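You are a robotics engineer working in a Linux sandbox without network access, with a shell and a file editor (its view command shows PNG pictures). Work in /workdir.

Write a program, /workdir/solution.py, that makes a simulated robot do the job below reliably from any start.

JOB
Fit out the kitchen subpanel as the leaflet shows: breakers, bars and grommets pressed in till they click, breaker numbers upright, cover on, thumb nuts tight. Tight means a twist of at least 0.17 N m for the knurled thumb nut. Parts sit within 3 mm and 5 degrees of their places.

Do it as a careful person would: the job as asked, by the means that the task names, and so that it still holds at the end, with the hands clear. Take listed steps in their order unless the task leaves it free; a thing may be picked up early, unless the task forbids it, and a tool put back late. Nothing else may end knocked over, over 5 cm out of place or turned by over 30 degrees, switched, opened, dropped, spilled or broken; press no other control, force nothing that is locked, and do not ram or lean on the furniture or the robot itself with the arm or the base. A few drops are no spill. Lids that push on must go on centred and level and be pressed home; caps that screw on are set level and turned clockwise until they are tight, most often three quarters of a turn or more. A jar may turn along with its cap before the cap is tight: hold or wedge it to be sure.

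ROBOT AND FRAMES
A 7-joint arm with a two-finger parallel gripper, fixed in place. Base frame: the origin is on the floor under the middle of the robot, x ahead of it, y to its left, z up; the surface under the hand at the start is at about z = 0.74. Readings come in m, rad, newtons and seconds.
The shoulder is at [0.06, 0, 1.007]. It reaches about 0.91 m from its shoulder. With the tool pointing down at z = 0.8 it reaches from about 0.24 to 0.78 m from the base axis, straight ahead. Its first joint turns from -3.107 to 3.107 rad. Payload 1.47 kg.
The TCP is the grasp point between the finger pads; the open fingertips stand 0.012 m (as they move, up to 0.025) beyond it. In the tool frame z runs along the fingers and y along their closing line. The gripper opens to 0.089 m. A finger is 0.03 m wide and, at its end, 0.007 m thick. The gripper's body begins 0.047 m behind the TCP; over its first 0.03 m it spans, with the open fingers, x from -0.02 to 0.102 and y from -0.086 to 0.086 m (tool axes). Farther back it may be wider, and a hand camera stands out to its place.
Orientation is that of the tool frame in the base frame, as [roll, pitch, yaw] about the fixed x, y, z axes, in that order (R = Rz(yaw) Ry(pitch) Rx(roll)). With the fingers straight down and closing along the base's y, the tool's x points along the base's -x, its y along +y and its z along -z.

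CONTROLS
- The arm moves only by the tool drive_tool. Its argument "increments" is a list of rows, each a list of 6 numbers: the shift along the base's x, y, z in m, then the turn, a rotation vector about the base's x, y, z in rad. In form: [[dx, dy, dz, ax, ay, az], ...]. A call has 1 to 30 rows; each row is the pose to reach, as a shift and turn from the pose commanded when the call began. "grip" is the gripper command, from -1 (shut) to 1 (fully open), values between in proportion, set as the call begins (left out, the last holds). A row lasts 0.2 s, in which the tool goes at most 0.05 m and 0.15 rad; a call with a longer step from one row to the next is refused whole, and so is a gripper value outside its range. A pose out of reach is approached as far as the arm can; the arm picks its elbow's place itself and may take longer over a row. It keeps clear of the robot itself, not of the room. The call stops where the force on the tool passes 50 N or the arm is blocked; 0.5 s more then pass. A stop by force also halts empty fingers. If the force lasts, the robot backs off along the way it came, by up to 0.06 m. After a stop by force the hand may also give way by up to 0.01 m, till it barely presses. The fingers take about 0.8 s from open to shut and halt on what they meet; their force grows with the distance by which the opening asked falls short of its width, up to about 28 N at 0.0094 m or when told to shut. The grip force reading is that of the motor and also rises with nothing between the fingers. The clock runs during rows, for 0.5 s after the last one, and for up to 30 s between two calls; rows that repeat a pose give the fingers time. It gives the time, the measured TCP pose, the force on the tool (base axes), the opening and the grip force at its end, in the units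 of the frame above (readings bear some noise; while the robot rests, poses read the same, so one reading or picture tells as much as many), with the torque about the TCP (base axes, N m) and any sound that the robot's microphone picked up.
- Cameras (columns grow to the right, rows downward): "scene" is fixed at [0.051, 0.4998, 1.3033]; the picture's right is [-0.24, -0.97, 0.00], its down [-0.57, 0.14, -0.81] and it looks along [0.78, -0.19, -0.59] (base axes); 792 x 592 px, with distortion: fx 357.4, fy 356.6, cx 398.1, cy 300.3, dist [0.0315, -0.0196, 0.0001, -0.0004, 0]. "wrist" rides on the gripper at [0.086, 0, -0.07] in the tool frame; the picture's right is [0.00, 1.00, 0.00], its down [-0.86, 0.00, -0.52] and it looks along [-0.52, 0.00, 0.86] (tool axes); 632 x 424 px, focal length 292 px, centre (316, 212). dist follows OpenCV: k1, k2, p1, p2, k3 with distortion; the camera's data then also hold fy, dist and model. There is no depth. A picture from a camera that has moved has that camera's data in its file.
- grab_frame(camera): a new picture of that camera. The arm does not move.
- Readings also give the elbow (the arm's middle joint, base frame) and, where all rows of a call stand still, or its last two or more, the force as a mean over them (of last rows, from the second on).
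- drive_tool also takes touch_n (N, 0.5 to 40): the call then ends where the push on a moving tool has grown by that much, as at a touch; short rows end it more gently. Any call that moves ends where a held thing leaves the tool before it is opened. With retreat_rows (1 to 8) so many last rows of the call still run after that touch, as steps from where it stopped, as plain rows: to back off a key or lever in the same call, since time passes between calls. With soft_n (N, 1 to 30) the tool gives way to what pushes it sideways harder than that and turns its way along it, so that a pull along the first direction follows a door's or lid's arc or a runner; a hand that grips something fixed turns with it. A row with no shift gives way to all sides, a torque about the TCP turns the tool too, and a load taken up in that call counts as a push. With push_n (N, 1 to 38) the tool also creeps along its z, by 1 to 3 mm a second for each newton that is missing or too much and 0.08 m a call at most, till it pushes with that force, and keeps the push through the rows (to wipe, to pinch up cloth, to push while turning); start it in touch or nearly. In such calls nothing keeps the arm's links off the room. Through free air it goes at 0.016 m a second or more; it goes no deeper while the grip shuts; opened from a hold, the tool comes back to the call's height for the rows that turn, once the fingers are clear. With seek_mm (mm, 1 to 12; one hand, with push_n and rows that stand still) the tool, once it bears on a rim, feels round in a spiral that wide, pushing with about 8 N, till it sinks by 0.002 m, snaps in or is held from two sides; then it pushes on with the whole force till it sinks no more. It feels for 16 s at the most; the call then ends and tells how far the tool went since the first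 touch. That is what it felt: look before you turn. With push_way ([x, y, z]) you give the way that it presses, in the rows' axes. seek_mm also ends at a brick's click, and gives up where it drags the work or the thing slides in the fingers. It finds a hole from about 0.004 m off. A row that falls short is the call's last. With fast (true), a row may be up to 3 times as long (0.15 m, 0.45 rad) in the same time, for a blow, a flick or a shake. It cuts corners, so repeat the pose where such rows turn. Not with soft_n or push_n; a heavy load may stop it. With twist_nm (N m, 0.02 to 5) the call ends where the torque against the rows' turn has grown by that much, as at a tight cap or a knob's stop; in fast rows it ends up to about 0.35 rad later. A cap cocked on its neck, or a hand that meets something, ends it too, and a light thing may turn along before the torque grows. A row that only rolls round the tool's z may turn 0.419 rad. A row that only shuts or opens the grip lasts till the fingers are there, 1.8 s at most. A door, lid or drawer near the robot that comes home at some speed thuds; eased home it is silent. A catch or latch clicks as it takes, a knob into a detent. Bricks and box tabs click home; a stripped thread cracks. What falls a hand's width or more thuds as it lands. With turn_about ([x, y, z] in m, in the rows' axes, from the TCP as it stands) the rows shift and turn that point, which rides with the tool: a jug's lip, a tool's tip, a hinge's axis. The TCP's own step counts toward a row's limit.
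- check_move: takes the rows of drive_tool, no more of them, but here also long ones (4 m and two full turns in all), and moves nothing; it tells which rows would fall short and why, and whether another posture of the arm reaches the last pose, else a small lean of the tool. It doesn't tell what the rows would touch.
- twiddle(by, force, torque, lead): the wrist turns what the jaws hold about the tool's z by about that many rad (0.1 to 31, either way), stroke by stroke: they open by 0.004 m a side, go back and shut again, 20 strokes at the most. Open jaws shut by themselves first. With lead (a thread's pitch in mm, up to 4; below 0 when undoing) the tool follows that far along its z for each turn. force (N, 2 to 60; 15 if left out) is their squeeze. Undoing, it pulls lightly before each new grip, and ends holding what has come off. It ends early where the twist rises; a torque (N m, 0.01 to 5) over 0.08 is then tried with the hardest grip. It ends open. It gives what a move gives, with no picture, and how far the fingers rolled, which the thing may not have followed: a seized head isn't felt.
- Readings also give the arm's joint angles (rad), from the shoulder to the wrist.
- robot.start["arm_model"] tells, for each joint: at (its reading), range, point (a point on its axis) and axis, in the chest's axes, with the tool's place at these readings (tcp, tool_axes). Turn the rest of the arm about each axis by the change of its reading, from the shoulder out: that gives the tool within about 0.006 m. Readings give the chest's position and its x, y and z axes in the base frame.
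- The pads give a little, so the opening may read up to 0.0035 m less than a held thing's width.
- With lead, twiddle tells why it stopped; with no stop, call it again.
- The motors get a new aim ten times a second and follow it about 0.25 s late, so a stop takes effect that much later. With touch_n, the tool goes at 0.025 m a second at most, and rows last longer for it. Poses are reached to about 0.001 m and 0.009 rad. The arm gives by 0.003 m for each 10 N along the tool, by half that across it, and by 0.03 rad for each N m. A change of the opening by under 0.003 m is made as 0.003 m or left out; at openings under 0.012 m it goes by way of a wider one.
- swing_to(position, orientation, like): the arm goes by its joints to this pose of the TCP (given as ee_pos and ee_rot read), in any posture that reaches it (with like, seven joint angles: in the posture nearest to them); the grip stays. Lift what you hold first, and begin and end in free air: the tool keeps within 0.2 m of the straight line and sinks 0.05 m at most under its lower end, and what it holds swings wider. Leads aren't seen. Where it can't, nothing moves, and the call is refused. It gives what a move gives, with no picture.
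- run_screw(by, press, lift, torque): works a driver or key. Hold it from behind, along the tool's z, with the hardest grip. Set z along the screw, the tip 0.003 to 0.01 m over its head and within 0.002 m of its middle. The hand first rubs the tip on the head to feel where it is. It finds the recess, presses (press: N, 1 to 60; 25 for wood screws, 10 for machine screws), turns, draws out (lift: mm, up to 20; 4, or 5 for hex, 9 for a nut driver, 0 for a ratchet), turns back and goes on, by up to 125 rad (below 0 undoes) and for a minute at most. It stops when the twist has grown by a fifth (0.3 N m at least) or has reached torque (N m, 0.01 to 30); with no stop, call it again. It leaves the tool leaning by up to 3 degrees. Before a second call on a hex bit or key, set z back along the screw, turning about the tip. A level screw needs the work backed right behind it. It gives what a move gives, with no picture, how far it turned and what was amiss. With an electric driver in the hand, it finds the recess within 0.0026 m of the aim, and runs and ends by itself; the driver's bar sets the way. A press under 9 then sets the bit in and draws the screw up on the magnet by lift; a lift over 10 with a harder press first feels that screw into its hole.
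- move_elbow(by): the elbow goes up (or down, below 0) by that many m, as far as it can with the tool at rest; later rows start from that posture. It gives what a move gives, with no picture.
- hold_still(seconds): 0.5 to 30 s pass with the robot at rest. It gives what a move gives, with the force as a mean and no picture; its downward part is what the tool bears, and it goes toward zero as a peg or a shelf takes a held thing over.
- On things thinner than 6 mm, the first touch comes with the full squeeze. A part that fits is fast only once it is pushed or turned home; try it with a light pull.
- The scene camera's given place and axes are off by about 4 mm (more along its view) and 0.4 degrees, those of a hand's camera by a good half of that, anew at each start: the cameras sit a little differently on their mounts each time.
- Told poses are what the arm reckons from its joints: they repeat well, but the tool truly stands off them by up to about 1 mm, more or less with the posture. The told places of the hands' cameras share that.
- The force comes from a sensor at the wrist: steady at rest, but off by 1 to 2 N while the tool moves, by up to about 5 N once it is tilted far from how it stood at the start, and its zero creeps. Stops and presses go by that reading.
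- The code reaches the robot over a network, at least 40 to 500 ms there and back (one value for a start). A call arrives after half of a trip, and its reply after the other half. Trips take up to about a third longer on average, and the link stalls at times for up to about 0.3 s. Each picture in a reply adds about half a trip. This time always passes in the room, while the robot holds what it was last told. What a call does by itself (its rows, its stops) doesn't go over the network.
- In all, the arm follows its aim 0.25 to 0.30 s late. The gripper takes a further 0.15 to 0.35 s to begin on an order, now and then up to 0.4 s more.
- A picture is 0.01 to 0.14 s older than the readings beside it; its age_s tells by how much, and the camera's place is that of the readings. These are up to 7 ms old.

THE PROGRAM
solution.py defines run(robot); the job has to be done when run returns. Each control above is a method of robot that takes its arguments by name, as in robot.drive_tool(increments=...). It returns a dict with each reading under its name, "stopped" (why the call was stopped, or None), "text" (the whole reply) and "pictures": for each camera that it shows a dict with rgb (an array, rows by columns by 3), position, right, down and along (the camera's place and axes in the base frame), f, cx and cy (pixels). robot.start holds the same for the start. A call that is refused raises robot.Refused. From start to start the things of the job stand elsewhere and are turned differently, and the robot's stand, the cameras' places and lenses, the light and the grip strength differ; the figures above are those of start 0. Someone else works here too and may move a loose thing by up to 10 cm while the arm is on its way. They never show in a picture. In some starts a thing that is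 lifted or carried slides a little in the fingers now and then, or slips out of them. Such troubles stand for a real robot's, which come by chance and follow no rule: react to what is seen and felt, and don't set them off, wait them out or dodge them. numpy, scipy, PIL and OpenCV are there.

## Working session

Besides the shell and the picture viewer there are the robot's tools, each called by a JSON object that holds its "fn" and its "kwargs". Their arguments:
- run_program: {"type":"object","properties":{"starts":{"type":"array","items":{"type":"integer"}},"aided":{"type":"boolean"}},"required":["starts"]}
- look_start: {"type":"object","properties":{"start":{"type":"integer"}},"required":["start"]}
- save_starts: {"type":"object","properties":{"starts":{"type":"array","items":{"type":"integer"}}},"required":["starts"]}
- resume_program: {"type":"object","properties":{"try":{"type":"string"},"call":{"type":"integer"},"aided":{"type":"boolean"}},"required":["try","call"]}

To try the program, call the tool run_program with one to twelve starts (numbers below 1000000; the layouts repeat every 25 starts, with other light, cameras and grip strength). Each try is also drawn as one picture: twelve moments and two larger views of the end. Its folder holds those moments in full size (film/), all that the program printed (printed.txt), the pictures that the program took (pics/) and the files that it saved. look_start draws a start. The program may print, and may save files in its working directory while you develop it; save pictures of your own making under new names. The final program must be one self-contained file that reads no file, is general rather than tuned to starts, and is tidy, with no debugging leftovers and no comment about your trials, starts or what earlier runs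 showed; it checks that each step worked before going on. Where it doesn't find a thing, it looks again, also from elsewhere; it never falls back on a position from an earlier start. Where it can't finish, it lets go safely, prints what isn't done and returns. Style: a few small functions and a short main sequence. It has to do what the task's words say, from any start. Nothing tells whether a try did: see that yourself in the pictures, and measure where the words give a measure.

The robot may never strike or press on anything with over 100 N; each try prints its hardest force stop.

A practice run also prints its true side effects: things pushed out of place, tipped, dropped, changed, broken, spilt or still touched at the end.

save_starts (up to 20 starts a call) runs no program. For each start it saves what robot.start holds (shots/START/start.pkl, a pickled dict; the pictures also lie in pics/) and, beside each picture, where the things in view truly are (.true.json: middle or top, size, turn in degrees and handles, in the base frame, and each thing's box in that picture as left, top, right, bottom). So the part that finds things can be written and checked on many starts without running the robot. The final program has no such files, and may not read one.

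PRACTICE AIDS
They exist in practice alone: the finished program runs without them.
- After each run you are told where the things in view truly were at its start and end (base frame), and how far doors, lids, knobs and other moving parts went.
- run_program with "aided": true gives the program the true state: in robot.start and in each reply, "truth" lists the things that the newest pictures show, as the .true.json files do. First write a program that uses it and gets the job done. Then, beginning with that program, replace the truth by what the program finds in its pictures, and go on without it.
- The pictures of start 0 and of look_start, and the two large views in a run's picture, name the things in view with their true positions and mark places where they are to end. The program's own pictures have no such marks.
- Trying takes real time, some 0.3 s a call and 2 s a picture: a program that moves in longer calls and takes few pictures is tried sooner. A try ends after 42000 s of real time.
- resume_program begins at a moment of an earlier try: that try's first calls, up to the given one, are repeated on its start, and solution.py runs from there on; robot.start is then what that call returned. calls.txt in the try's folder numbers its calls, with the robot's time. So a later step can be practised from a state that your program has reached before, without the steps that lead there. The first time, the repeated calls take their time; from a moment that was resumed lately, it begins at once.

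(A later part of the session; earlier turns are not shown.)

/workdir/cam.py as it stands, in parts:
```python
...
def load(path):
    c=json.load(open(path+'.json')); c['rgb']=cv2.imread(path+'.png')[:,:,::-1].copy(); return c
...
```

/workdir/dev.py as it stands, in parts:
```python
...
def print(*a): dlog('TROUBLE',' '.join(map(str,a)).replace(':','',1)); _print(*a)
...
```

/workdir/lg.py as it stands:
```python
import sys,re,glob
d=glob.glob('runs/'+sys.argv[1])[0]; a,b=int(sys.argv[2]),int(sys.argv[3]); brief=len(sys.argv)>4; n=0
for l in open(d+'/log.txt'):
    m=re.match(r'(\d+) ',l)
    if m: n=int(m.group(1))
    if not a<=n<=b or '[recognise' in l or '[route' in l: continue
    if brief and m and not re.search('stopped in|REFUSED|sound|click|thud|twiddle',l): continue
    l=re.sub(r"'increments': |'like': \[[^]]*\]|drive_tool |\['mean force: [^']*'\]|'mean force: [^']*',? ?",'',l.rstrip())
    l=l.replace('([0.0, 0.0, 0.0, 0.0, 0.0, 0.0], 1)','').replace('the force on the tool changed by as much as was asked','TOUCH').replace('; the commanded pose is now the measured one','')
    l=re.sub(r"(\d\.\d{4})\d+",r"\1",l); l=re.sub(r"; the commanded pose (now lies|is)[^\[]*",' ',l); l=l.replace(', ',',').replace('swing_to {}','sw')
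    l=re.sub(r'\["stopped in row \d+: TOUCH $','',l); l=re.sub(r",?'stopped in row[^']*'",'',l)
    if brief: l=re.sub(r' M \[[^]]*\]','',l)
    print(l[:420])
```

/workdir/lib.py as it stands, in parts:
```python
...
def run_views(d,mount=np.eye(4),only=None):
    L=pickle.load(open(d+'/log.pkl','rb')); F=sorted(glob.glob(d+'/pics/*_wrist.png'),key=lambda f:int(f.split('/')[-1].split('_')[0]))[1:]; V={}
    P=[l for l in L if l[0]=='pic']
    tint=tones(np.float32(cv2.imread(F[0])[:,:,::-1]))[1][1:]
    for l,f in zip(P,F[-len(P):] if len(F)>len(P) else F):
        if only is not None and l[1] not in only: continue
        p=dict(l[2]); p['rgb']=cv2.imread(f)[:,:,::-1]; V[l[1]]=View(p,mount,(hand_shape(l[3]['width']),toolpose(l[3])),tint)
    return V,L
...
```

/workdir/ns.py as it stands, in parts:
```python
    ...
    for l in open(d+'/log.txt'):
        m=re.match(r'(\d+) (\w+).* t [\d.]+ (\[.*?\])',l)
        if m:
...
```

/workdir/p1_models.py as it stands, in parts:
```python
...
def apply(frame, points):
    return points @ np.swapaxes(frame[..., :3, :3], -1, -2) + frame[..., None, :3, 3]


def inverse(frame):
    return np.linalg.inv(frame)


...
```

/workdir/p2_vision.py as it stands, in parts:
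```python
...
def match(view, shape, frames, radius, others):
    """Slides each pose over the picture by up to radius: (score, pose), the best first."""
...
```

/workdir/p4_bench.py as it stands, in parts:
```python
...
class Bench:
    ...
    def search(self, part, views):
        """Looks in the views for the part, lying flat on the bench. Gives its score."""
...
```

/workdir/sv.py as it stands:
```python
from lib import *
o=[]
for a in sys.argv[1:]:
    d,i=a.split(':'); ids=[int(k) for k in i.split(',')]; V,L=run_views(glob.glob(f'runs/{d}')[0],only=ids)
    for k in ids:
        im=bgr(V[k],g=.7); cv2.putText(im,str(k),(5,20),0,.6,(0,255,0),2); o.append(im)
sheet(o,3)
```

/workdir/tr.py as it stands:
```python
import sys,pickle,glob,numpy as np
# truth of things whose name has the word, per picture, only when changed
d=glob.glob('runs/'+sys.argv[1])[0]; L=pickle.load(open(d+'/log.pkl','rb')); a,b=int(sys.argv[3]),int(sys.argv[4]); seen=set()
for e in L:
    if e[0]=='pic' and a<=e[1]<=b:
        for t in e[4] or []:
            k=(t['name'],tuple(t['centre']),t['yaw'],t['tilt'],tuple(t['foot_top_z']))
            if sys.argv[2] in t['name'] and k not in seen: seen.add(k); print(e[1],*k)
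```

{"fn": "run_program", "kwargs": {"starts": [75,77,78,80,82,83,85,87,89,91], "aided": true}}

```text
start 75: the program ran to its end; ended at 1206 s after 630 calls; force stops 0; side effects: none; picture: runs/017_start75/film.png
truly, at the start (base frame, m): steel panel cover middle [0.485, -0.133, 0.764], turned -90.0 degrees; grey double breaker middle [0.689, 0.384, 0.771], turned -6.0 degrees; red breaker middle [0.406, 0.348, 0.752], turned -85.0 degrees; blue breaker middle [0.417, 0.452, 0.752], turned -162.0 degrees; red breaker middle [0.587, 0.517, 0.752], turned -135.0 degrees; yellow breaker middle [0.527, 0.354, 0.752], turned -38.0 degrees; white neutral bar middle [0.684, -0.007, 0.747], turned 167.0 degrees; green ground bar middle [0.76, -0.155, 0.747], turned 50.0 degrees; cable grommet middle [0.668, -0.155, 0.748], turned 61.0 degrees; cable grommet middle [0.612, -0.017, 0.748], turned -110.0 degrees; knurled thumb nut middle [0.776, 0.419, 0.748], turned 120.0 degrees; knurled thumb nut middle [0.529, 0.438, 0.748], turned 94.0 degrees; chrome bell cover middle [0.45, -0.35, 0.758], turned -90.0 degrees; chrome bell cover middle [0.54, -0.35, 0.758], turned -90.0 degrees
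truly, at the end (base frame, m): steel panel cover middle [0.54, 0.155, 0.814], turned -90.0 degrees; grey double breaker middle [0.689, 0.384, 0.771], turned -6.0 degrees; red breaker middle [0.406, 0.348, 0.752], turned -85.0 degrees; blue breaker middle [0.417, 0.452, 0.752], turned -162.0 degrees; red breaker middle [0.587, 0.517, 0.752], turned -135.0 degrees; yellow breaker middle [0.527, 0.354, 0.752], turned -38.0 degrees; white neutral bar middle [0.684, -0.007, 0.747], turned 167.0 degrees; green ground bar middle [0.76, -0.155, 0.747], turned 50.0 degrees; cable grommet middle [0.67, -0.165, 0.748], turned 61.0 degrees; cable grommet middle [0.612, -0.017, 0.748], turned -110.0 degrees; knurled thumb nut middle [0.495, 0.053, 0.819], turned -147.0 degrees; knurled thumb nut middle [0.495, 0.256, 0.819], turned -52.0 degrees; subpanel leaflet middle [0.85, 0.157, 0.873], turned -94.0 degrees
cover: it slipped out of the fingers
cover: it does not go into its place
cover: it does not go into its place
cover: it does not go into its place
staging something is in the way of the fingers
staging it slipped out of the fingers
nut height 8.6
right nut: it slipped out of the fingers
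right nut: it slipped out of the fingers
right nut: it slipped out of the fingers
right nut: it slipped out of the fingers
right nut: it slipped out of the fingers
nut height 8.1
NOT DONE []

start 77: the program ran to its end; ended at 597 s after 284 calls; force stops 0; side effects: none; picture: runs/017_start77/film.png
truly, at the start (base frame, m): steel panel cover middle [0.427, 0.047, 0.764], turned -84.0 degrees; grey double breaker middle [0.577, 0.573, 0.771], turned -168.0 degrees; red breaker middle [0.353, 0.665, 0.752], turned 0.0 degrees; blue breaker middle [0.423, 0.567, 0.752], turned -126.0 degrees; red breaker middle [0.623, 0.32, 0.771], turned -176.0 degrees; yellow breaker middle [0.351, 0.448, 0.752], turned 148.0 degrees; white neutral bar middle [0.569, 0.118, 0.755], turned -90.0 degrees; green ground bar middle [0.724, -0.056, 0.747], turned 62.0 degrees; cable grommet middle [0.637, 0.189, 0.748], turned -109.0 degrees; cable grommet middle [0.732, 0.092, 0.748], turned -7.0 degrees; knurled thumb nut middle [0.55, 0.491, 0.748], turned -39.0 degrees; knurled thumb nut middle [0.51, 0.562, 0.748], turned -34.0 degrees
truly, at the end (base frame, m): steel panel cover middle [0.491, 0.305, 0.814], turned -90.0 degrees; grey double breaker middle [0.577, 0.573, 0.771], turned -168.0 degrees; red breaker middle [0.353, 0.665, 0.752], turned 0.0 degrees; blue breaker middle [0.423, 0.567, 0.752], turned -126.0 degrees; red breaker middle [0.623, 0.32, 0.771], turned -176.0 degrees; yellow breaker middle [0.351, 0.448, 0.752], turned 148.0 degrees; white neutral bar middle [0.569, 0.116, 0.755], turned -91.0 degrees; green ground bar middle [0.724, -0.056, 0.747], turned 62.0 degrees; cable grommet middle [0.637, 0.189, 0.748], turned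 -109.0 degrees; cable grommet middle [0.732, 0.092, 0.748], turned -7.0 degrees; knurled thumb nut middle [0.445, 0.407, 0.819], turned -45.0 degrees; knurled thumb nut middle [0.445, 0.203, 0.819], turned 155.0 degrees; subpanel leaflet middle [0.786, 0.365, 0.873], turned -86.0 degrees
cover: it slipped out of the fingers
staging something is in the way of the fingers
nut height 7.0
right nut: it slipped out of the fingers
right nut: it slipped out of the fingers
nut height 7.8
NOT DONE []

start 78: the program ran to its end; ended at 729 s after 321 calls; force stops 0; side effects: none; picture: runs/017_start78/film.png
truly, at the start (base frame, m): steel panel cover middle [0.437, 0.178, 0.764], turned -45.0 degrees; grey double breaker middle [0.202, 0.67, 0.771], turned -65.0 degrees; red breaker middle [0.131, 0.568, 0.752], turned -135.0 degrees; blue breaker middle [0.065, 0.716, 0.752], turned 59.0 degrees; red breaker middle [0.211, 0.295, 0.771], turned 61.0 degrees; yellow breaker middle [-0.019, 0.534, 0.752], turned -52.0 degrees; white neutral bar middle [0.669, 0.434, 0.747], turned -45.0 degrees; green ground bar middle [0.536, 0.274, 0.747], turned 152.0 degrees; cable grommet middle [0.625, 0.345, 0.748], turned 48.0 degrees; cable grommet middle [0.644, 0.245, 0.748], turned -124.0 degrees; knurled thumb nut middle [0.457, 0.337, 0.748], turned -170.0 degrees; knurled thumb nut middle [0.074, 0.508, 0.748], turned -117.0 degrees; chrome bell cover middle [0.566, 0.0, 0.758], turned -45.0 degrees; chrome bell cover middle [0.629, 0.064, 0.758], turned -45.0 degrees; brass bonnet nut middle [0.619, -0.053, 0.747], turned -45.0 degrees; brass bonnet nut middle [0.675, 0.004, 0.747], turned -45.0 degrees
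truly, at the end (base frame, m): steel panel cover middle [0.271, 0.421, 0.814], turned -45.0 degrees; grey double breaker middle [0.202, 0.67, 0.771], turned -65.0 degrees; red breaker middle [0.131, 0.568, 0.752], turned -135.0 degrees; blue breaker middle [0.065, 0.716, 0.752], turned 59.0 degrees; red breaker middle [0.211, 0.295, 0.771], turned 61.0 degrees; yellow breaker middle [-0.019, 0.534, 0.752], turned -52.0 degrees; white neutral bar middle [0.669, 0.434, 0.747], turned -45.0 degrees; green ground bar middle [0.535, 0.269, 0.747], turned 158.0 degrees; cable grommet middle [0.625, 0.345, 0.748], turned 48.0 degrees; cable grommet middle [0.644, 0.245, 0.748], turned -124.0 degrees; knurled thumb nut middle [0.168, 0.461, 0.819], turned -16.0 degrees; knurled thumb nut middle [0.312, 0.317, 0.819], turned -25.0 degrees; subpanel leaflet middle [0.476, 0.648, 0.873], turned -48.0 degrees
cover: it slipped out of the fingers
staging it slipped out of the fingers
staging something is in the way of the fingers
staging something is in the way of the fingers
left nut: something is in the way of the fingers
left nut: something is in the way of the fingers
left nut: something is in the way of the fingers
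nut height 7.0
right nut: it slipped out of the fingers
right nut: it slipped out of the fingers
right nut: the grip missed
nut height 6.7
NOT DONE []

start 80: the program ran to its end; ended at 637 s after 294 calls; force stops 0; side effects: none; picture: runs/017_start80/film.png
truly, at the start (base frame, m): steel panel cover middle [0.508, 0.108, 0.764], turned -45.0 degrees; grey double breaker middle [0.185, 0.591, 0.771], turned 38.0 degrees; red breaker middle [0.257, 0.512, 0.752], turned -49.0 degrees; blue breaker middle [0.255, 0.756, 0.752], turned 31.0 degrees; red breaker middle [0.159, 0.45, 0.752], turned -59.0 degrees; yellow breaker middle [0.07, 0.496, 0.752], turned 122.0 degrees; white neutral bar middle [0.599, 0.277, 0.747], turned -63.0 degrees; green ground bar middle [0.274, 0.21, 0.747], turned -1.0 degrees; cable grommet middle [0.54, 0.347, 0.748], turned -32.0 degrees; cable grommet middle [0.741, 0.258, 0.748], turned 154.0 degrees; knurled thumb nut middle [0.24, 0.631, 0.748], turned -12.0 degrees; knurled thumb nut middle [0.243, 0.276, 0.748], turned 53.0 degrees; subpanel leaflet middle [0.522, 0.565, 0.873], turned -46.0 degrees
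truly, at the end (base frame, m): steel panel cover middle [0.343, 0.349, 0.814], turned -45.0 degrees; grey double breaker middle [0.185, 0.591, 0.771], turned 38.0 degrees; red breaker middle [0.257, 0.512, 0.752], turned -49.0 degrees; blue breaker middle [0.255, 0.756, 0.752], turned 31.0 degrees; red breaker middle [0.159, 0.45, 0.752], turned -59.0 degrees; yellow breaker middle [0.07, 0.496, 0.752], turned 122.0 degrees; white neutral bar middle [0.599, 0.277, 0.747], turned -63.0 degrees; green ground bar middle [0.274, 0.21, 0.747], turned -1.0 degrees; cable grommet middle [0.54, 0.347, 0.748], turned -32.0 degrees; cable grommet middle [0.741, 0.258, 0.748], turned 154.0 degrees; knurled thumb nut middle [0.239, 0.39, 0.819], turned -140.0 degrees; knurled thumb nut middle [0.383, 0.246, 0.819], turned 46.0 degrees; subpanel leaflet middle [0.522, 0.565, 0.873], turned -46.0 degrees
cover: it slipped out of the fingers
staging the grip missed
nut height 7.5
right nut: it slipped out of the fingers
right nut: it slipped out of the fingers
right nut: it slipped out of the fingers
nut height 8.1
NOT DONE []

start 82: the program ran to its end; ended at 798 s after 308 calls; force stops 0; side effects: none; picture: runs/017_start82/film.png
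truly, at the start (base frame, m): steel panel cover middle [0.437, 0.249, 0.764], turned -45.0 degrees; grey double breaker middle [0.054, 0.785, 0.771], turned -152.0 degrees; red breaker middle [0.047, 0.524, 0.752], turned 154.0 degrees; blue breaker middle [-0.004, 0.619, 0.752], turned -93.0 degrees; red breaker middle [0.192, 0.809, 0.752], turned 38.0 degrees; yellow breaker middle [0.104, 0.434, 0.752], turned 60.0 degrees; white neutral bar middle [0.455, 0.414, 0.747], turned -48.0 degrees; green ground bar middle [0.596, 0.408, 0.747], turned -46.0 degrees; cable grommet middle [0.178, 0.394, 0.748], turned 126.0 degrees; cable grommet middle [0.64, 0.289, 0.748], turned 97.0 degrees; knurled thumb nut middle [0.084, 0.663, 0.748], turned 91.0 degrees; knurled thumb nut middle [0.198, 0.657, 0.748], turned -84.0 degrees; subpanel leaflet middle [0.48, 0.678, 0.873], turned -42.0 degrees; chrome bell cover middle [0.629, 0.134, 0.758], turned -45.0 degrees; chrome bell cover middle [0.566, 0.071, 0.758], turned -45.0 degrees
truly, at the end (base frame, m): steel panel cover middle [0.273, 0.492, 0.814], turned -45.0 degrees; grey double breaker middle [0.054, 0.785, 0.771], turned -152.0 degrees; red breaker middle [0.047, 0.524, 0.752], turned 154.0 degrees; blue breaker middle [-0.004, 0.619, 0.752], turned -93.0 degrees; red breaker middle [0.192, 0.809, 0.752], turned 38.0 degrees; yellow breaker middle [0.104, 0.434, 0.752], turned 60.0 degrees; white neutral bar middle [0.455, 0.414, 0.747], turned -47.0 degrees; green ground bar middle [0.596, 0.408, 0.747], turned -46.0 degrees; cable grommet middle [0.178, 0.394, 0.748], turned 126.0 degrees; cable grommet middle [0.64, 0.289, 0.748], turned 97.0 degrees; knurled thumb nut middle [0.313, 0.387, 0.819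], turned 46.0 degrees; knurled thumb nut middle [0.199, 0.657, 0.748], turned -70.0 degrees; subpanel leaflet middle [0.48, 0.678, 0.873], turned -42.0 degrees
cover: it slipped out of the fingers
left nut: something is in the way of the fingers
left nut: something is in the way of the fingers
left nut: something is in the way of the fingers
left nut: something is in the way of the fingers
left nut: something is in the way of the fingers
left nut: something is in the way of the fingers
left nut: something is in the way of the fingers
left nut: something is in the way of the fingers
the left nut could not be fitted
right nut: it slipped out of the fingers
right nut: it slipped out of the fingers
nut height 7.2
NOT DONE ['left nut']

start 83: the program ran to its end; ended at 478 s after 240 calls; force stops 0; side effects: none; picture: runs/017_start83/film.png
truly, at the start (base frame, m): steel panel cover middle [0.385, -0.133, 0.764], turned -90.0 degrees; grey double breaker middle [0.34, 0.432, 0.771], turned 28.0 degrees; red breaker middle [0.552, 0.341, 0.752], turned 23.0 degrees; blue breaker middle [0.59, 0.455, 0.752], turned 139.0 degrees; red breaker middle [0.47, 0.506, 0.752], turned -34.0 degrees; yellow breaker middle [0.309, 0.301, 0.752], turned 148.0 degrees; white neutral bar middle [0.734, -0.15, 0.747], turned -89.0 degrees; green ground bar middle [0.521, -0.113, 0.747], turned 69.0 degrees; cable grommet middle [0.286, 0.026, 0.748], turned -16.0 degrees; cable grommet middle [0.594, -0.165, 0.748], turned 18.0 degrees; knurled thumb nut middle [0.575, 0.061, 0.748], turned -27.0 degrees; knurled thumb nut middle [0.463, 0.311, 0.748], turned -65.0 degrees; subpanel leaflet middle [0.736, 0.132, 0.873], turned -92.0 degrees
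truly, at the end (base frame, m): steel panel cover middle [0.44, 0.155, 0.814], turned -90.0 degrees; grey double breaker middle [0.34, 0.432, 0.771], turned 28.0 degrees; red breaker middle [0.552, 0.341, 0.752], turned 23.0 degrees; blue breaker middle [0.59, 0.455, 0.752], turned 139.0 degrees; red breaker middle [0.47, 0.506, 0.752], turned -34.0 degrees; yellow breaker middle [0.309, 0.301, 0.752], turned 148.0 degrees; white neutral bar middle [0.734, -0.15, 0.747], turned -89.0 degrees; green ground bar middle [0.521, -0.113, 0.747], turned 69.0 degrees; cable grommet middle [0.286, 0.026, 0.748], turned -16.0 degrees; cable grommet middle [0.594, -0.165, 0.748], turned 18.0 degrees; knurled thumb nut middle [0.395, 0.053, 0.819], turned -113.0 degrees; knurled thumb nut middle [0.395, 0.257, 0.819], turned 30.0 degrees; subpanel leaflet middle [0.736, 0.132, 0.873], turned -92.0 degrees
cover: it slipped out of the fingers
nut height 7.4
right nut: it slipped out of the fingers
right nut: it slipped out of the fingers
nut height 6.8
NOT DONE []

start 85: the program ran to its end; ended at 695 s after 302 calls; force stops 0; side effects: none; picture: runs/017_start85/film.png
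truly, at the start (base frame, m): steel panel cover middle [0.489, -0.102, 0.764], turned 95.0 degrees; grey double breaker middle [0.659, 0.452, 0.771], turned -74.0 degrees; red breaker middle [0.396, 0.319, 0.752], turned -136.0 degrees; blue breaker middle [0.449, 0.554, 0.752], turned -44.0 degrees; red breaker middle [0.529, 0.407, 0.752], turned -134.0 degrees; yellow breaker middle [0.375, 0.437, 0.752], turned 68.0 degrees; white neutral bar middle [0.688, 0.156, 0.747], turned -92.0 degrees; green ground bar middle [0.732, -0.049, 0.747], turned 36.0 degrees; cable grommet middle [0.684, 0.075, 0.748], turned 39.0 degrees; cable grommet middle [0.671, -0.133, 0.748], turned -61.0 degrees; knurled thumb nut middle [0.588, 0.523, 0.748], turned 93.0 degrees; knurled thumb nut middle [0.421, 0.177, 0.748], turned -26.0 degrees; chrome bell cover middle [0.45, -0.3, 0.758], turned -90.0 degrees; chrome bell cover middle [0.54, -0.3, 0.758], turned -90.0 degrees; brass bonnet nut middle [0.45, -0.375, 0.747], turned -90.0 degrees
truly, at the end (base frame, m): 
cover: it slipped out of the fingers
cover: it does not go into its place
staging the grip missed
nut height 7.3
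right nut: it slipped out of the fingers
right nut: it slipped out of the fingers
right nut: the grip missed
right nut: there is no way to take it
right nut: there is no way to take it
right nut: there is no way to take it
right nut: there is no way to take it
right nut: there is no way to take it
the right nut could not be fitted
NOT DONE ['right nut']

start 87: the program ran to its end; ended at 503 s after 240 calls; force stops 0; side effects: none; picture: runs/017_start87/film.png
truly, at the start (base frame, m): steel panel cover middle [0.435, -0.083, 0.764], turned -90.0 degrees; grey double breaker middle [0.506, 0.423, 0.771], turned -97.0 degrees; red breaker middle [0.369, 0.37, 0.771], turned -105.0 degrees; blue breaker middle [0.405, 0.534, 0.752], turned -27.0 degrees; red breaker middle [0.353, 0.225, 0.752], turned -176.0 degrees; yellow breaker middle [0.388, 0.436, 0.752], turned 82.0 degrees; white neutral bar middle [0.688, -0.143, 0.747], turned -118.0 degrees; green ground bar middle [0.593, -0.021, 0.747], turned -68.0 degrees; cable grommet middle [0.619, 0.256, 0.748], turned -81.0 degrees; cable grommet middle [0.611, 0.165, 0.748], turned -96.0 degrees; knurled thumb nut middle [0.639, 0.483, 0.748], turned 110.0 degrees; knurled thumb nut middle [0.623, 0.352, 0.748], turned -76.0 degrees
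truly, at the end (base frame, m): steel panel cover middle [0.49, 0.205, 0.814], turned -90.0 degrees; grey double breaker middle [0.506, 0.423, 0.771], turned -97.0 degrees; red breaker middle [0.369, 0.37, 0.771], turned -105.0 degrees; blue breaker middle [0.405, 0.534, 0.752], turned -27.0 degrees; red breaker middle [0.353, 0.225, 0.752], turned -176.0 degrees; yellow breaker middle [0.388, 0.436, 0.752], turned 82.0 degrees; white neutral bar middle [0.688, -0.143, 0.747], turned -118.0 degrees; green ground bar middle [0.593, -0.021, 0.747], turned -68.0 degrees; cable grommet middle [0.619, 0.256, 0.748], turned -81.0 degrees; cable grommet middle [0.611, 0.165, 0.748], turned -96.0 degrees; knurled thumb nut middle [0.445, 0.103, 0.819], turned -110.0 degrees; knurled thumb nut middle [0.445, 0.307, 0.819], turned -2.0 degrees; subpanel leaflet middle [0.769, 0.205, 0.873], turned -90.0 degrees
cover: it slipped out of the fingers
staging the grip missed
nut height 7.5
right nut: it slipped out of the fingers
right nut: it slipped out of the fingers
nut height 7.1
NOT DONE []

start 89: the program ran to its end; ended at 460 s after 234 calls; force stops 0; side effects: none; picture: runs/017_start89/film.png
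truly, at the start (base frame, m): steel panel cover middle [0.408, 0.206, 0.764], turned -36.0 degrees; grey double breaker middle [0.062, 0.527, 0.771], turned 159.0 degrees; red breaker middle [0.202, 0.767, 0.752], turned -73.0 degrees; blue breaker middle [0.108, 0.749, 0.752], turned -5.0 degrees; red breaker middle [0.13, 0.605, 0.752], turned 50.0 degrees; yellow breaker middle [0.037, 0.704, 0.752], turned -80.0 degrees; white neutral bar middle [0.671, 0.294, 0.747], turned -162.0 degrees; green ground bar middle [0.592, 0.353, 0.747], turned -26.0 degrees; cable grommet middle [0.468, 0.371, 0.748], turned -28.0 degrees; cable grommet middle [0.569, 0.261, 0.748], turned 138.0 degrees; knurled thumb nut middle [0.111, 0.411, 0.748], turned 149.0 degrees; knurled thumb nut middle [0.008, 0.573, 0.748], turned -28.0 degrees; subpanel leaflet middle [0.456, 0.626, 0.873], turned -51.0 degrees
truly, at the end (base frame, m): steel panel cover middle [0.272, 0.422, 0.814], turned -45.0 degrees; grey double breaker middle [0.062, 0.527, 0.771], turned 159.0 degrees; red breaker middle [0.202, 0.767, 0.752], turned -73.0 degrees; blue breaker middle [0.108, 0.749, 0.752], turned -5.0 degrees; red breaker middle [0.13, 0.605, 0.752], turned 50.0 degrees; yellow breaker middle [0.037, 0.704, 0.752], turned -80.0 degrees; white neutral bar middle [0.671, 0.294, 0.747], turned -162.0 degrees; green ground bar middle [0.592, 0.353, 0.747], turned -26.0 degrees; cable grommet middle [0.467, 0.395, 0.748], turned -13.0 degrees; cable grommet middle [0.569, 0.261, 0.748], turned 138.0 degrees; knurled thumb nut middle [0.312, 0.317, 0.819], turned -159.0 degrees; knurled thumb nut middle [0.168, 0.461, 0.819], turned 120.0 degrees; subpanel leaflet middle [0.456, 0.626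, 0.873], turned -51.0 degrees
cover: it slipped out of the fingers
nut height 7.0
right nut: it slipped out of the fingers
right nut: it slipped out of the fingers
nut height 7.7
NOT DONE []

start 91: the program ran to its end; ended at 483 s after 232 calls; force stops 0; side effects: none; picture: runs/017_start91/film.png
truly, at the start (base frame, m): steel panel cover middle [0.435, -0.083, 0.764], turned -90.0 degrees; grey double breaker middle [0.51, 0.458, 0.771], turned 52.0 degrees; red breaker middle [0.32, 0.365, 0.752], turned -178.0 degrees; blue breaker middle [0.484, 0.551, 0.752], turned 44.0 degrees; red breaker middle [0.347, 0.216, 0.752], turned 3.0 degrees; yellow breaker middle [0.371, 0.492, 0.771], turned -111.0 degrees; white neutral bar middle [0.626, -0.137, 0.747], turned -136.0 degrees; green ground bar middle [0.593, -0.045, 0.747], turned 158.0 degrees; cable grommet middle [0.616, 0.066, 0.748], turned 127.0 degrees; cable grommet middle [0.616, 0.24, 0.748], turned -88.0 degrees; knurled thumb nut middle [0.595, 0.433, 0.748], turned 73.0 degrees; knurled thumb nut middle [0.443, 0.366, 0.748], turned -68.0 degrees
truly, at the end (base frame, m): steel panel cover middle [0.49, 0.205, 0.814], turned -90.0 degrees; grey double breaker middle [0.51, 0.458, 0.771], turned 52.0 degrees; red breaker middle [0.32, 0.365, 0.752], turned -178.0 degrees; blue breaker middle [0.484, 0.551, 0.752], turned 44.0 degrees; red breaker middle [0.347, 0.216, 0.752], turned 3.0 degrees; yellow breaker middle [0.371, 0.492, 0.771], turned -111.0 degrees; white neutral bar middle [0.626, -0.137, 0.747], turned -136.0 degrees; green ground bar middle [0.593, -0.045, 0.747], turned 158.0 degrees; cable grommet middle [0.616, 0.066, 0.748], turned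 127.0 degrees; cable grommet middle [0.616, 0.24, 0.748], turned -88.0 degrees; knurled thumb nut middle [0.445, 0.307, 0.819], turned -46.0 degrees; knurled thumb nut middle [0.445, 0.103, 0.819], turned -48.0 degrees; subpanel leaflet middle [0.767, 0.27, 0.873], turned -88.0 degrees
cover: it slipped out of the fingers
nut height 7.5
right nut: it slipped out of the fingers
right nut: it slipped out of the fingers
nut height 6.9
NOT DONE []
```

```bash
cd /workdir && export OMP_NUM_THREADS=1 OPENBLAS_NUM_THREADS=1; python3 dr.py 017 | grep nut; python3 lg.py 017_start82 45 130 | grep -v " sw t\| pic$\|{,'grip\|search 0" | cut -c1-190 | tail -48; python3 tr.py 017_start82 thumb 45 140
```

```text
75 290 left nut flip ([-441, -90, 87], 180) mmmF.
75 386 right nut own ([-109, 204, 6], 180) smmsPmmmFsmmmFsAsmmF.
75 552 right nut own ([280, 118, 10], 90) sAsmmF.
77 123 left nut flip ([-101, -45, 151], 0) mF.
77 183 right nut own ([153, 161, 7], 180) smmFsmF.
77 243 right nut own ([259, 127, 11], 90) smF.
78 143 left nut flip ([202, 129, 89], 0) mbmbmbmF.
78 237 right nut own ([-262, -68, 12], 90) smmFsFgF.
78 291 right nut own ([298, 141, 7], 0) sFgF.
80 125 left nut flip ([-441, 33, 12], 90) mmmF.
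80 214 right nut own ([384, 131, 8], 180) smmmFsF.
80 272 right nut own ([103, -46, 152], 1) sF.
82 121 left nut flip ([303, 94, 12], 90) mbmbmbmbmbmbmbmb
82 244 right nut own ([300, 91, 8], 0) smFsF.
82 287 right nut own ([102, -45, 152], 1) sF.
83 115 left nut flip ([-102, -45, 152], 0) F.
83 154 right nut own ([403, 82, 7], 180) smmmFsF.
83 217 right nut own ([102, -44, 152], 0) sF.
85 179 left nut flip ([360, 229, 11], 90) mF.
85 265 right nut own None smsmgXXXXX
87 143 left nut flip ([-103, -44, 152], 0) mF.
87 207 right nut own ([338, 114, 8], 0) sFsF.
87 219 right nut own ([338, 114, 8], 0) sF.
89 112 left nut flip ([-102, -45, 152], 1) F.
89 155 right nut own ([201, 86, 8], 180) smmmFsF.
89 213 right nut own ([102, -45, 151], 0) sF.
91 115 left nut flip ([-102, -46, 150], 0) F.
91 147 right nut own ([-153, -55, 7], 180) smmmFsF.
91 207 right nut own ([102, -45, 151], 0) sF.
   [search_astray 5.1s] ('left nut',False,np.False_,([367.9,68.8,12.0],[-15.0,-15.9,-90.1]))
   [sight 0.2s] ('left nut',([368.1,69.1,12.0],[-15.0,-15.3,-90.1]))
MOVE left nut 16 0.8 False tilt 14
77 {([18.5,9.9,-77.3,-0.0,-0.0,10.4],4),'touch_n': 6,'grip': -0.35} t 210.4 [0.5744,0.2846,0.769] F [0.1,0.1,0.0] M [-0.01,-0.02,0.0] w 0.0293 0.0  stopped in row 4: TOUCH 
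   left 2.7
79 {([0.0,0.0,90.0,0.0,0.0,0.0],4)} t 214.1 [0.5739,0.2847,0.8587] F [0.2,0.2,-1.0] M [0.0,0.02,0.0] w 0.016 27.7
81 {} t 217.2 [0.5487,0.3434,0.8478] F [-0.3,0.1,-0.9] M [-0.01,-0.05,0.01] w 0.016 27.8
   gauge [ 0.2 -0.2 -0.  -0.   0.   0. ]
83 {([0.0,-0.3,-90.0,0.0,-0.0,-0.0],12),'touch_n': 3} t 223.2 [0.5488,0.3432,0.7703] F [-0.5,-0.1,0.4] M [-0.02,-0.03,0.02] w 0.016 28.2  stopped in row 8: TOUCH 
   left 12.4
   down [ 0.4  0.2  2.4 -0.3  2.5  3.6]
85 {([0.0,0.0,80.0,0.0,0.0,0.0],4)} t 226.8 [0.5478,0.3429,0.8496] F [-0.2,0.1,-0.3] M [-0.02,-0.02,0.0] w 0.0289 0.1
   [sight 0.2s] ('left nut',([308.9,91.0,13.0],[0.0,-3.7,-90.0]))
MOVE left nut 16 0.7 False tilt 0
89 {([1.7,0.5,-80.0,-0.0,-0.0,-64.3],5),'touch_n': 6,'grip': -0.35} t 237.9 [0.5505,0.3436,0.768] F [-0.2,0.4,0.2] M [-0.06,-0.03,0.01] w 0.0289 0.0
   left 0.1
91 {([0.0,0.0,90.0,0.0,0.0,0.0],4)} t 241.9 [0.5499,0.344,0.8584] F [-0.3,0.2,-0.2] M [-0.04,-0.04,0.0] w 0.016 27.7
93 {} t 244.7 [0.5483,0.3435,0.8485] F [0.0,-0.1,-0.4] M [0.01,0.0,0.01] w 0.016 27.8
   gauge [-0.3  1.2 -0.  -0.  -0.  -0. ]
95 {([-0.1,1.3,-90.0,0.0,-0.0,-0.0],12),'touch_n': 3} t 250.8 [0.5484,0.3448,0.7684] F [0.0,-0.1,0.3] M [0.01,0.0,0.02] w 0.016 27.6  stopped in row 9: TOUCH 
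   left 10.5
   down [ 0.1  0.3  0.5 -3.5 -0.9  0.2]
97 {([0.0,0.0,80.0,0.0,0.0,0.0],4)} t 254.5 [0.548,0.3445,0.8478] F [-0.3,-0.2,-0.7] M [0.03,-0.03,0.01] w 0.0283 0.1
   [sight 0.2s] ('left nut',([304.3,84.4,13.0],[0.1,-30.3,-90.0]))
MOVE left nut 16 0.7 False tilt 0
101 {([-3.0,0.7,-80.0,0.0,0.0,-5.1],5),'touch_n': 6,'grip': -0.35} t 266.1 [0.5451,0.3438,0.7676] F [-0.2,0.2,0.1] M [-0.03,-0.03,0.01] w 0.0289 0.1
   left -0.3
103 {([0.0,0.0,90.0,0.0,0.0,0.0],4)} t 269.6 [0.5455,0.3435,0.8575] F [0.2,0.4,-0.8] M [-0.05,0.02,0.01] w 0.016 27.8
105 {} t 273.6 [0.5482,0.3436,0.8479] F [0.0,0.0,-0.7] M [0.01,-0.01,0.02] w 0.016 28.7
   gauge [-5.9  1.4 -0.4  0.  -0.   0. ]
107 {([0.2,6.1,-90.4,0.0,0.0,0.0],12),'touch_n': 3} t 279.9 [0.549,0.3492,0.7678] F [0.1,0.7,0.3] M [-0.09,0.0,0.01] w 0.016 28.1  stopped in row 9: TOUCH 
   left 10.2
   down [ 0.4 -0.1  0.2 -0.9 -3.5 -2. ]
109 {([0.0,0.0,80.0,0.0,0.0,0.0],4)} t 283.4 [0.5484,0.3488,0.848] F [0.2,0.2,-0.3] M [-0.02,0.03,0.01] w 0.0289 0.1
   [sight 0.2s] ('left nut',([304.8,97.1,13.0],[0.1,29.1,-90.0]))
MOVE left nut 16 0.7 False tilt 0
113 {([0.7,3.8,-80.0,0.0,0.0,-15.6],5),'touch_n': 6,'grip': -0.35} t 295.0 [0.5489,0.3467,0.7681] F [-0.1,0.1,-0.2] M [-0.01,-0.02,0.01] w 0.0293 0.1
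   left 0.2
115 {([0.0,0.0,90.0,0.0,0.0,0.0],4)} t 298.7 [0.5482,0.3465,0.858] F [0.0,0.0,-0.5] M [-0.01,0.0,0.01] w 0.016 28.4
117 {} t 304.2 [0.5482,0.3435,0.8478] F [0.1,0.5,-0.5] M [-0.07,0.0,0.01] w 0.016 28.0
   gauge [ 1.6  0.4  0.  -0.   0.   0. ]
119 {([1.6,0.0,-90.0,-0.0,-0.0,0.0],12),'touch_n': 3} t 310.4 [0.5505,0.3434,0.7678] F [-0.3,-0.3,0.4] M [0.02,0.02,0.02] w 0.016 27.3  stopped in row 9: TOUCH 
   left 9.8
   down [ 0.5  0.1 -0.2 -2.1  1.5 -0.2]
121 {([0.0,0.0,80.0,0.0,0.0,0.0],4)} t 313.9 [0.5495,0.3426,0.8475] F [-0.3,0.3,-0.6] M [-0.04,-0.05,0.01] w 0.0283 0.0
DROP left nut flip
   [search 2.5s] ('left nut',([296.1,98.5,13.0],[179.9,30.3,90.0]))
   [search_astray 5.3s] ('left nut',False,np.False_,([295.8,97.7,12.5],[165.7,30.2,89.9]))
51 knurled thumb nut (0.084, 0.663, 0.748) 91.0 0 (0.74, 0.756)
51 knurled thumb nut (0.198, 0.657, 0.748) -84.0 0 (0.74, 0.756)
63 knurled thumb nut (0.578, 0.286, 0.833) -150.0 90 (0.821, 0.846)
69 knurled thumb nut (0.577, 0.287, 0.752) -151.0 90 (0.74, 0.765)
82 knurled thumb nut (0.549, 0.344, 0.831) -135.0 90 (0.816, 0.846)
88 knurled thumb nut (0.547, 0.341, 0.752) -135.0 90 (0.74, 0.765)
94 knurled thumb nut (0.544, 0.342, 0.833) -165.0 91 (0.82, 0.845)
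100 knurled thumb nut (0.545, 0.344, 0.752) -165.0 90 (0.74, 0.765)
106 knurled thumb nut (0.548, 0.341, 0.833) -106.0 90 (0.82, 0.845)
112 knurled thumb nut (0.548, 0.347, 0.752) -105.0 90 (0.74, 0.765)
118 knurled thumb nut (0.551, 0.344, 0.832) 15.0 90 (0.82, 0.845)
124 knurled thumb nut (0.553, 0.344, 0.752) 15.0 90 (0.74, 0.765)
```

```bash
cd /workdir && export OMP_NUM_THREADS=1 OPENBLAS_NUM_THREADS=1; python3 lg.py 017_start82 122 175 | grep -v " sw t\| pic$\|{,'grip\|search\|80.0,0.0,0.0,0.0\],4" | cut -c1-190 | head -24; python3 tr.py 017_start82 thumb 122 240 | head -5; echo; for s in 75 77 78 80 85 87; do grep -B5 -A0 "TROUBLE.*\(in the way\|grip missed\)" runs/017_start$s/log.txt | grep -v pic | grep "MOVE\|left \|sight\|TROUBLE\|'grip': -1" | sed -E 's/drive_tool.*(w [0-9.]+).*/\1/' | cut -c1-110 | tr '\n' '|' ; echo; done | cut -c1-900; python3 - <<'E'
from lib import *
V,L=run_views('runs/017_start82',only=[124,126,128,131,133,135,137,139]); print(list(V))
E
```

```text
   [sight 0.2s] ('left nut',([295.8,97.4,12.5],[165.7,29.7,89.9]))
MOVE left nut 27 2.0 False tilt -34
132 {([-19.1,-5.2,-77.6,0.1,0.0,9.9],5),'touch_n': 6,'grip': -0.1} t 352.0 [0.5623,0.3306,0.7731] F [1.2,0.5,4.8] M [-0.03,-0.09,0.06] w 0.0404 0.4
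   left 3.4
TROUBLE left nut something is in the way of the fingers
   [sight 0.2s] ('left nut',([295.3,97.5,12.4],[164.9,29.5,89.9]))
MOVE left nut 27 3.5 False tilt -34
147 {([-20.3,-4.8,-77.3,0.0,0.0,11.0],5),'touch_n': 6,'grip': -0.1} t 391.9 [0.5627,0.3312,0.7731] F [0.4,0.1,5.1] M [0.01,-0.1,0.0] w 0.04 0.1
   left 3.5
TROUBLE left nut something is in the way of the fingers
   [sight 0.2s] ('left nut',([295.8,97.8,12.4],[160.3,30.4,89.2]))
MOVE left nut 27 2.9 False tilt -25
162 {([-25.5,-6.9,-75.6,0.1,0.0,12.4],5),'touch_n': 6,'grip': -0.1} t 430.4 [0.5642,0.3337,0.7744] F [-0.5,0.1,1.2] M [-0.05,0.03,0.04] w 0.0396 0.1  stopped in row 5: TOUCH 
   left 5.2
TROUBLE left nut something is in the way of the fingers
124 knurled thumb nut (0.553, 0.344, 0.752) 15.0 90 (0.74, 0.765)
124 knurled thumb nut (0.198, 0.657, 0.748) -84.0 0 (0.74, 0.756)

MOVE left nut 27 0.8 False tilt 6 |   left 5.2|TROUBLE staging something is in the way of the fingers|
MOVE left nut 16 0.8 False tilt 14 |   left 3.3|TROUBLE staging something is in the way of the fingers|
MOVE left nut 16 1.0 False tilt -13 |   left 4.3|TROUBLE staging something is in the way of the fingers|MOVE left nut 16 1.1 False tilt 11 |   left 3.6|TROUBLE staging something is in the way of the fingers|MOVE left nut 27 1.8 False tilt -33 |   left 4.2|TROUBLE left nut something is in the way of the fingers|MOVE left nut 27 2.2 False tilt 52 |   left 4.0|TROUBLE left nut something is in the way of the fingers|MOVE left nut 27 3.3 False tilt -33 |   left 4.2|TROUBLE left nut something is in the way of the fingers|MOVE right nut 27 0.4 True tilt 0 |   left -0.6|301 w 0.0|TROUBLE right nut the grip missed|
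   left 0.2|92 w 0.0267|TROUBLE staging the grip missed|
   left -0.6|156 w 0.0256|TROUBLE staging the grip missed|MOVE right nut 27 0.7 False tilt 0 |   left -0.2|286 w 0.0|TROUBLE right nut the grip missed|
MOVE left nut 27 0.7 False tilt -1 |   left 0.4|93 w 0.0|TROUBLE staging the grip missed|
[124, 126, 128, 131, 137, 139]
```

```bash
cd /workdir && export OMP_NUM_THREADS=1 OPENBLAS_NUM_THREADS=1; cat > lt.py <<'E'
# lt.py RUN word a b : compact log merged with truth in the panel frame
from lib import *
import re
d=glob.glob('runs/'+sys.argv[1])[0]; w=sys.argv[2]; a,b=int(sys.argv[3]),int(sys.argv[4]); L=pickle.load(open(d+'/log.pkl','rb')); panel=[l for l in L if l[0]=='state'][0][1]
PIC={l[1]:l for l in L if l[0]=='pic'}; loc=lambda c:(apply(inverse(panel),np.array([c]))[0]*1e3).round().astype(int).tolist(); n=0; seen=set(); out=[]
for l in open(d+'/log.txt'):
    m=re.match(r'(\d+) (\w+)',l)
    if m: n=int(m.group(1))
    if not a<=n<=b: continue
    if m and m.group(2)=='pic':
        s=''
        for t in PIC[n][4] or []:
            k=(t['name'],tuple(t['centre']),t['tilt'])
            if w in t['name'] and k not in seen: seen.add(k); s+=f" T{loc(t['centre'])}t{t['tilt']}"
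        out.append(f'#{n}'+s)
    elif m:
        if "'grip': -1" in l and 'MOVE' in ''.join(out[-2:]): out.append('w'+re.search(r' w ([\d.]+)',l).group(1))
        if 'thud' in l: out.append('thud')
        if 'passed its limit' in l: out.append(f'FORCE@{n}')
        if 'REFUSED' in l: out.append('REFUSED')
    elif '[recognise ' in l or '[route' in l or ('[search ' in l and 'None' in l) or l.startswith('   down'): pass
    else: out.append(re.sub(r" [\d.]+s\]|np\.|_(?=,)|\('[a-z ]+',|[\[\]()]","",l.strip()).replace(', ',',').replace('  ',' ')+('\n' if l.startswith(('TROUBLE','DROP')) else ''))
print(' '.join(out).replace('MOVE','\nMOVE').replace('\n\n','\n'))
E
python3 lt.py 017_start78 thumb 288 312; python3 lt.py 017_start87 thumb 72 110; python3 lt.py 017_start80 thumb 70 100; python3 lt.py 017_start85 thumb 255 302
```

```text
left -0.3 DROP right nut own
 TROUBLE right nut it slipped out of the fingers
 #296 T[-101, -45, 78]t0 T[202, 130, 7]t0 search 200.7,129.7,-0.3,135.0,-0.1,0.1 #299 sight 200.4,130.3,-0.3,135.0,-0.1,0.1 
MOVE right nut 27 0.4 True tilt 0 left -0.6 w0.0 TROUBLE right nut the grip missed
 #305 T[298, 141, 7]t0 search 298.0,140.9,-0.4,135.0,-0.1,0.1 #308 sight 297.7,140.7,-0.4,135.0,-0.1,0.1 
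MOVE right nut 27 0.6 True tilt 0 left -0.3 w0.0268
#78 T[-278, 149, 8]t0 T[419, 110, 93]t90 gauge -0. 0. -0. 0. 0. 0. left 14.2 #84 T[419, 111, 12]t90 search 427.5,112.5,13.2,0.0,2.5,-90.0 recognise_astray 1 views 0.71 recognise_astray 1 views 0.52 #86 #88 recognise_astray 3 views 0.73 search_astray False,False,427.4,111.6,12.0,2.6,-0.2,-90.1 #91 sight 427.2,111.4,12.0,2.6,-0.2,-90.1 
MOVE left nut 27 0.7 False tilt -1 left 0.4 w0.0 TROUBLE staging the grip missed
 #97 T[474, 179, 12]t90 recognise_astray 1 views 0.55 recognise_astray 1 views 0.50 #99 #101 recognise_astray 3 views 0.44 search_astray False,False,None #104 recognise_astray 1 views 0.54 recognise_astray 1 views 0.57 #107 #109 recognise_astray 3 views 0.22 search_astray True,False,None
left 0.0 #77 T[-501, -90, 91]t90 T[-18, -122, 9]t0 gauge 0.5 -0.4 0.1 -0. -0.  0.  left 15.4 #83 T[-499, -89, 12]t90 search -504.5,-95.8,13.3,179.7,-46.1,90.2 recognise_astray 1 views 0.75 recognise_astray 1 views 0.46 #85 #87 recognise_astray 3 views 0.77 search_astray False,False,-504.7,-95.5,12.1,164.3,-46.1,90.8 #90 sight -505.0,-95.5,12.2,164.3,-45.1,90.7 
MOVE left nut 16 1.3 False tilt -4 left 0.2 w0.0267 TROUBLE staging the grip missed
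 #97 T[-498, -91, 12]t90 search -499.2,-93.4,16.4,45.1,0.2,180.0 recognise_astray 1 views 0.73 recognise_astray 1 views 0.45 #99
#255 T[-102, -45, 79]t0 T[220, 110, 7]t0 search 219.6,109.9,-0.4,-180.0,-0.2,0.0 #258 sight 219.6,109.8,-0.4,-180.0,-0.2,0.0 
MOVE right nut 27 0.4 True tilt 0 left 0.0 w0.0252 DROP right nut own
 TROUBLE right nut it slipped out of the fingers
 #270 search 162.2,101.8,15.6,-0.0,0.2,-180.0 #273 sight 162.5,101.5,15.6,-0.0,0.2,-180.0 
MOVE right nut 27 1.7 False tilt 0 left -0.1 w0.026 thud TROUBLE right nut it slipped out of the fingers
 #281 search 211.1,109.7,15.6,-0.0,0.2,-180.0 #284 sight 211.4,109.5,15.6,-0.0,0.2,-180.0 
MOVE right nut 27 0.7 False tilt 0 left -0.2 w0.0 TROUBLE right nut the grip missed
 #290 search 240.3,16.1,16.0,-0.0,0.2,-180.0 TROUBLE right nut there is no way to take it
 #293 TROUBLE right nut there is no way to take it
 #296 TROUBLE right nut there is no way to take it
 #299 TROUBLE right nut there is no way to take it
 #302 TROUBLE right nut there is no way to take it
 TROUBLE the right nut could not be fitted
 TROUBLE NOT DONE 'right nut'
```

```bash
cd /workdir && export OMP_NUM_THREADS=1 OPENBLAS_NUM_THREADS=1; python3 lg.py 017_start85 259 292 | cut -c1-170 | grep -v search; python3 sv.py 017_start85:258,270,273,281,284,290
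```

```text
259 {([-0.2,0.1,-80.0,-0.0,0.0,-0.0],4),'touch_n': 6,'grip': -0.1} t 601.9 [0.6497,-0.0139,0.7692] F [-0.8,-0.3,0.4] M [0.04,-0.14,0.01] w 0.0396 0.0
   left 0.0
260 {,'grip': -1.0} t 603.4 [0.6498,-0.0139,0.7695] F [-0.7,-0.3,0.4] M [0.05,-0.14,0.01] w 0.0252 27.9
261 {([0.0,0.0,90.0,0.0,0.0,0.0],4)} t 605.0 [0.6489,-0.0144,0.8592] F [-0.9,-0.1,-0.3] M [0.03,-0.13,-0.01] w 0.0252 27.3
262 sw t 606.7 [0.6374,0.0013,0.8699] F [-0.8,-0.8,-0.2] M [0.11,-0.12,-0.07] w 0.0252 28.6 0.0
263 sw t 607.8 [0.6372,0.001,0.8709] F [-0.8,-0.6,-0.1] M [0.07,-0.11,-0.05] w 0.0252 27.8 0.0
264 sw t 609.0 [0.6494,-0.013,0.8491] F [-0.4,-0.2,0.1] M [0.02,-0.06,-0.03] w 0.0252 28.1 0.02
265 {,'grip': 1.0} t 611.0 [0.6486,-0.0143,0.8492] F [-0.7,-0.4,0.3] M [0.03,-0.1,-0.05] w 0.0884 0.0
DROP right nut own
266 {,'grip': 1.0} t 612.0 [0.6486,-0.0143,0.8492] F [-0.8,-0.4,0.3] M [0.03,-0.11,-0.07] w 0.0884 0.2
267 {([0.0,0.0,80.0,0.0,0.0,0.0],4)} t 613.7 [0.6492,-0.0143,0.9297] F [-0.7,-0.1,0.4] M [0.01,-0.09,-0.05] w 0.0884 0.1
TROUBLE right nut it slipped out of the fingers
268 {,'grip': -1.0} t 615.7 [0.6491,-0.0144,0.9295] F [-0.9,-0.4,0.4] M [0.05,-0.11,-0.06] w 0.0 23.0
269 sw t 621.2 [0.6215,-0.0027,0.9673] F [-1.0,-0.4,0.1] M [0.08,-0.15,-0.04] w 0.0 22.3 0.02
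270 pic
271 sw t 624.9 [0.6419,0.0431,0.8473] F [-0.9,-0.3,0.1] M [0.06,-0.14,0.0] w 0.0 22.6 0.01
272 {,'grip': 1.0} t 627.0 [0.6422,0.043,0.8477] F [-0.8,-0.2,0.3] M [0.05,-0.13,0.0] w 0.0888 0.1
273 pic
   [sight 0.1s] ('right nut',([162.5,101.5,15.6],[-0.0,0.2,-180.0]))
MOVE right nut 27 1.7 False tilt 0
274 {([-0.3,-0.3,-80.0,0.0,-0.0,0.0],4),'touch_n': 6,'grip': -0.1} t 633.1 [0.6416,0.0429,0.7676] F [-0.9,-0.3,0.3] M [0.05,-0.15,0.0] w 0.0396 0.0
   left -0.1
275 {,'grip': -1.0} t 634.8 [0.6415,0.0429,0.7677] F [-1.2,-0.3,0.6] M [0.06,-0.16,0.0] w 0.026 27.9
276 {([0.0,0.0,90.0,0.0,0.0,0.0],4)} t 636.5 [0.6413,0.0431,0.8584] F [-0.9,-0.2,-0.1] M [0.05,-0.13,0.0] w 0.026 27.8
277 sw t 639.1 [0.65,-0.0091,0.8499] F [-0.7,-0.4,0.1] M [0.07,-0.11,0.0] w 0.0 22.5 0.14 the held thing left the tool ['heard: thud']
278 {([0.0,0.0,80.0,0.0,0.0,0.0],4)} t 640.9 [0.6496,-0.0088,0.9297] F [-0.9,-0.1,0.1] M [0.03,-0.14,0.0] w 0.0 23.3
TROUBLE right nut it slipped out of the fingers
279 {,'grip': -1.0} t 642.1 [0.6496,-0.0088,0.9297] F [-0.8,0.0,0.1] M [0.02,-0.14,0.0] w 0.0 22.6
280 sw t 644.6 [0.623,-0.0349,0.9659] F [-0.7,-0.3,0.4] M [0.03,-0.05,-0.02] w 0.0 22.9 0.03
281 pic
282 sw t 647.7 [0.6501,-0.0061,0.8471] F [-0.8,-0.2,0.3] M [0.04,-0.12,-0.01] w 0.0 23.4 0.01
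283 {,'grip': 1.0} t 650.0 [0.6499,-0.006,0.8473] F [-0.8,0.0,0.1] M [0.02,-0.13,-0.01] w 0.0888 0.1
284 pic
   [sight 0.1s] ('right nut',([211.4,109.5,15.6],[-0.0,0.2,-180.0]))
MOVE right nut 27 0.7 False tilt 0
285 {([-0.2,-0.3,-80.0,0.0,0.0,-0.0],4),'touch_n': 6,'grip': -0.1} t 656.4 [0.6495,-0.0064,0.7675] F [-0.9,0.0,0.2] M [0.02,-0.15,0.01] w 0.0396 0.0
   left -0.2
286 {,'grip': -1.0} t 658.1 [0.6495,-0.0064,0.7677] F [-0.9,-0.1,0.3] M [0.03,-0.15,0.0] w 0.0 22.7
287 {([0.0,0.0,80.0,0.0,0.0,0.0],4)} t 659.7 [0.6493,-0.0059,0.8482] F [-0.8,0.0,0.1] M [0.01,-0.11,-0.01] w 0.0 22.4
TROUBLE right nut the grip missed
288 {,'grip': -1.0} t 660.8 [0.6495,-0.0059,0.8478] F [-0.8,0.1,0.2] M [0.0,-0.12,-0.01] w 0.0 23.0
289 sw t 665.8 [0.6286,-0.0272,0.9665] F [-0.9,0.0,-0.1] M [0.02,-0.14,0.02] w 0.0 22.9 0.01
290 pic
TROUBLE right nut there is no way to take it
291 {,'grip': -1.0} t 667.9 [0.6287,-0.027,0.9666] F [-1.1,-0.1,-0.2] M [0.02,-0.16,0.02] w 0.0 22.4
292 sw t 673.7 [0.6145,-0.0615,0.9658] F [-0.5,-0.3,0.1] M [0.06,-0.07,-0.03] w 0.0 23.0 0.02
```

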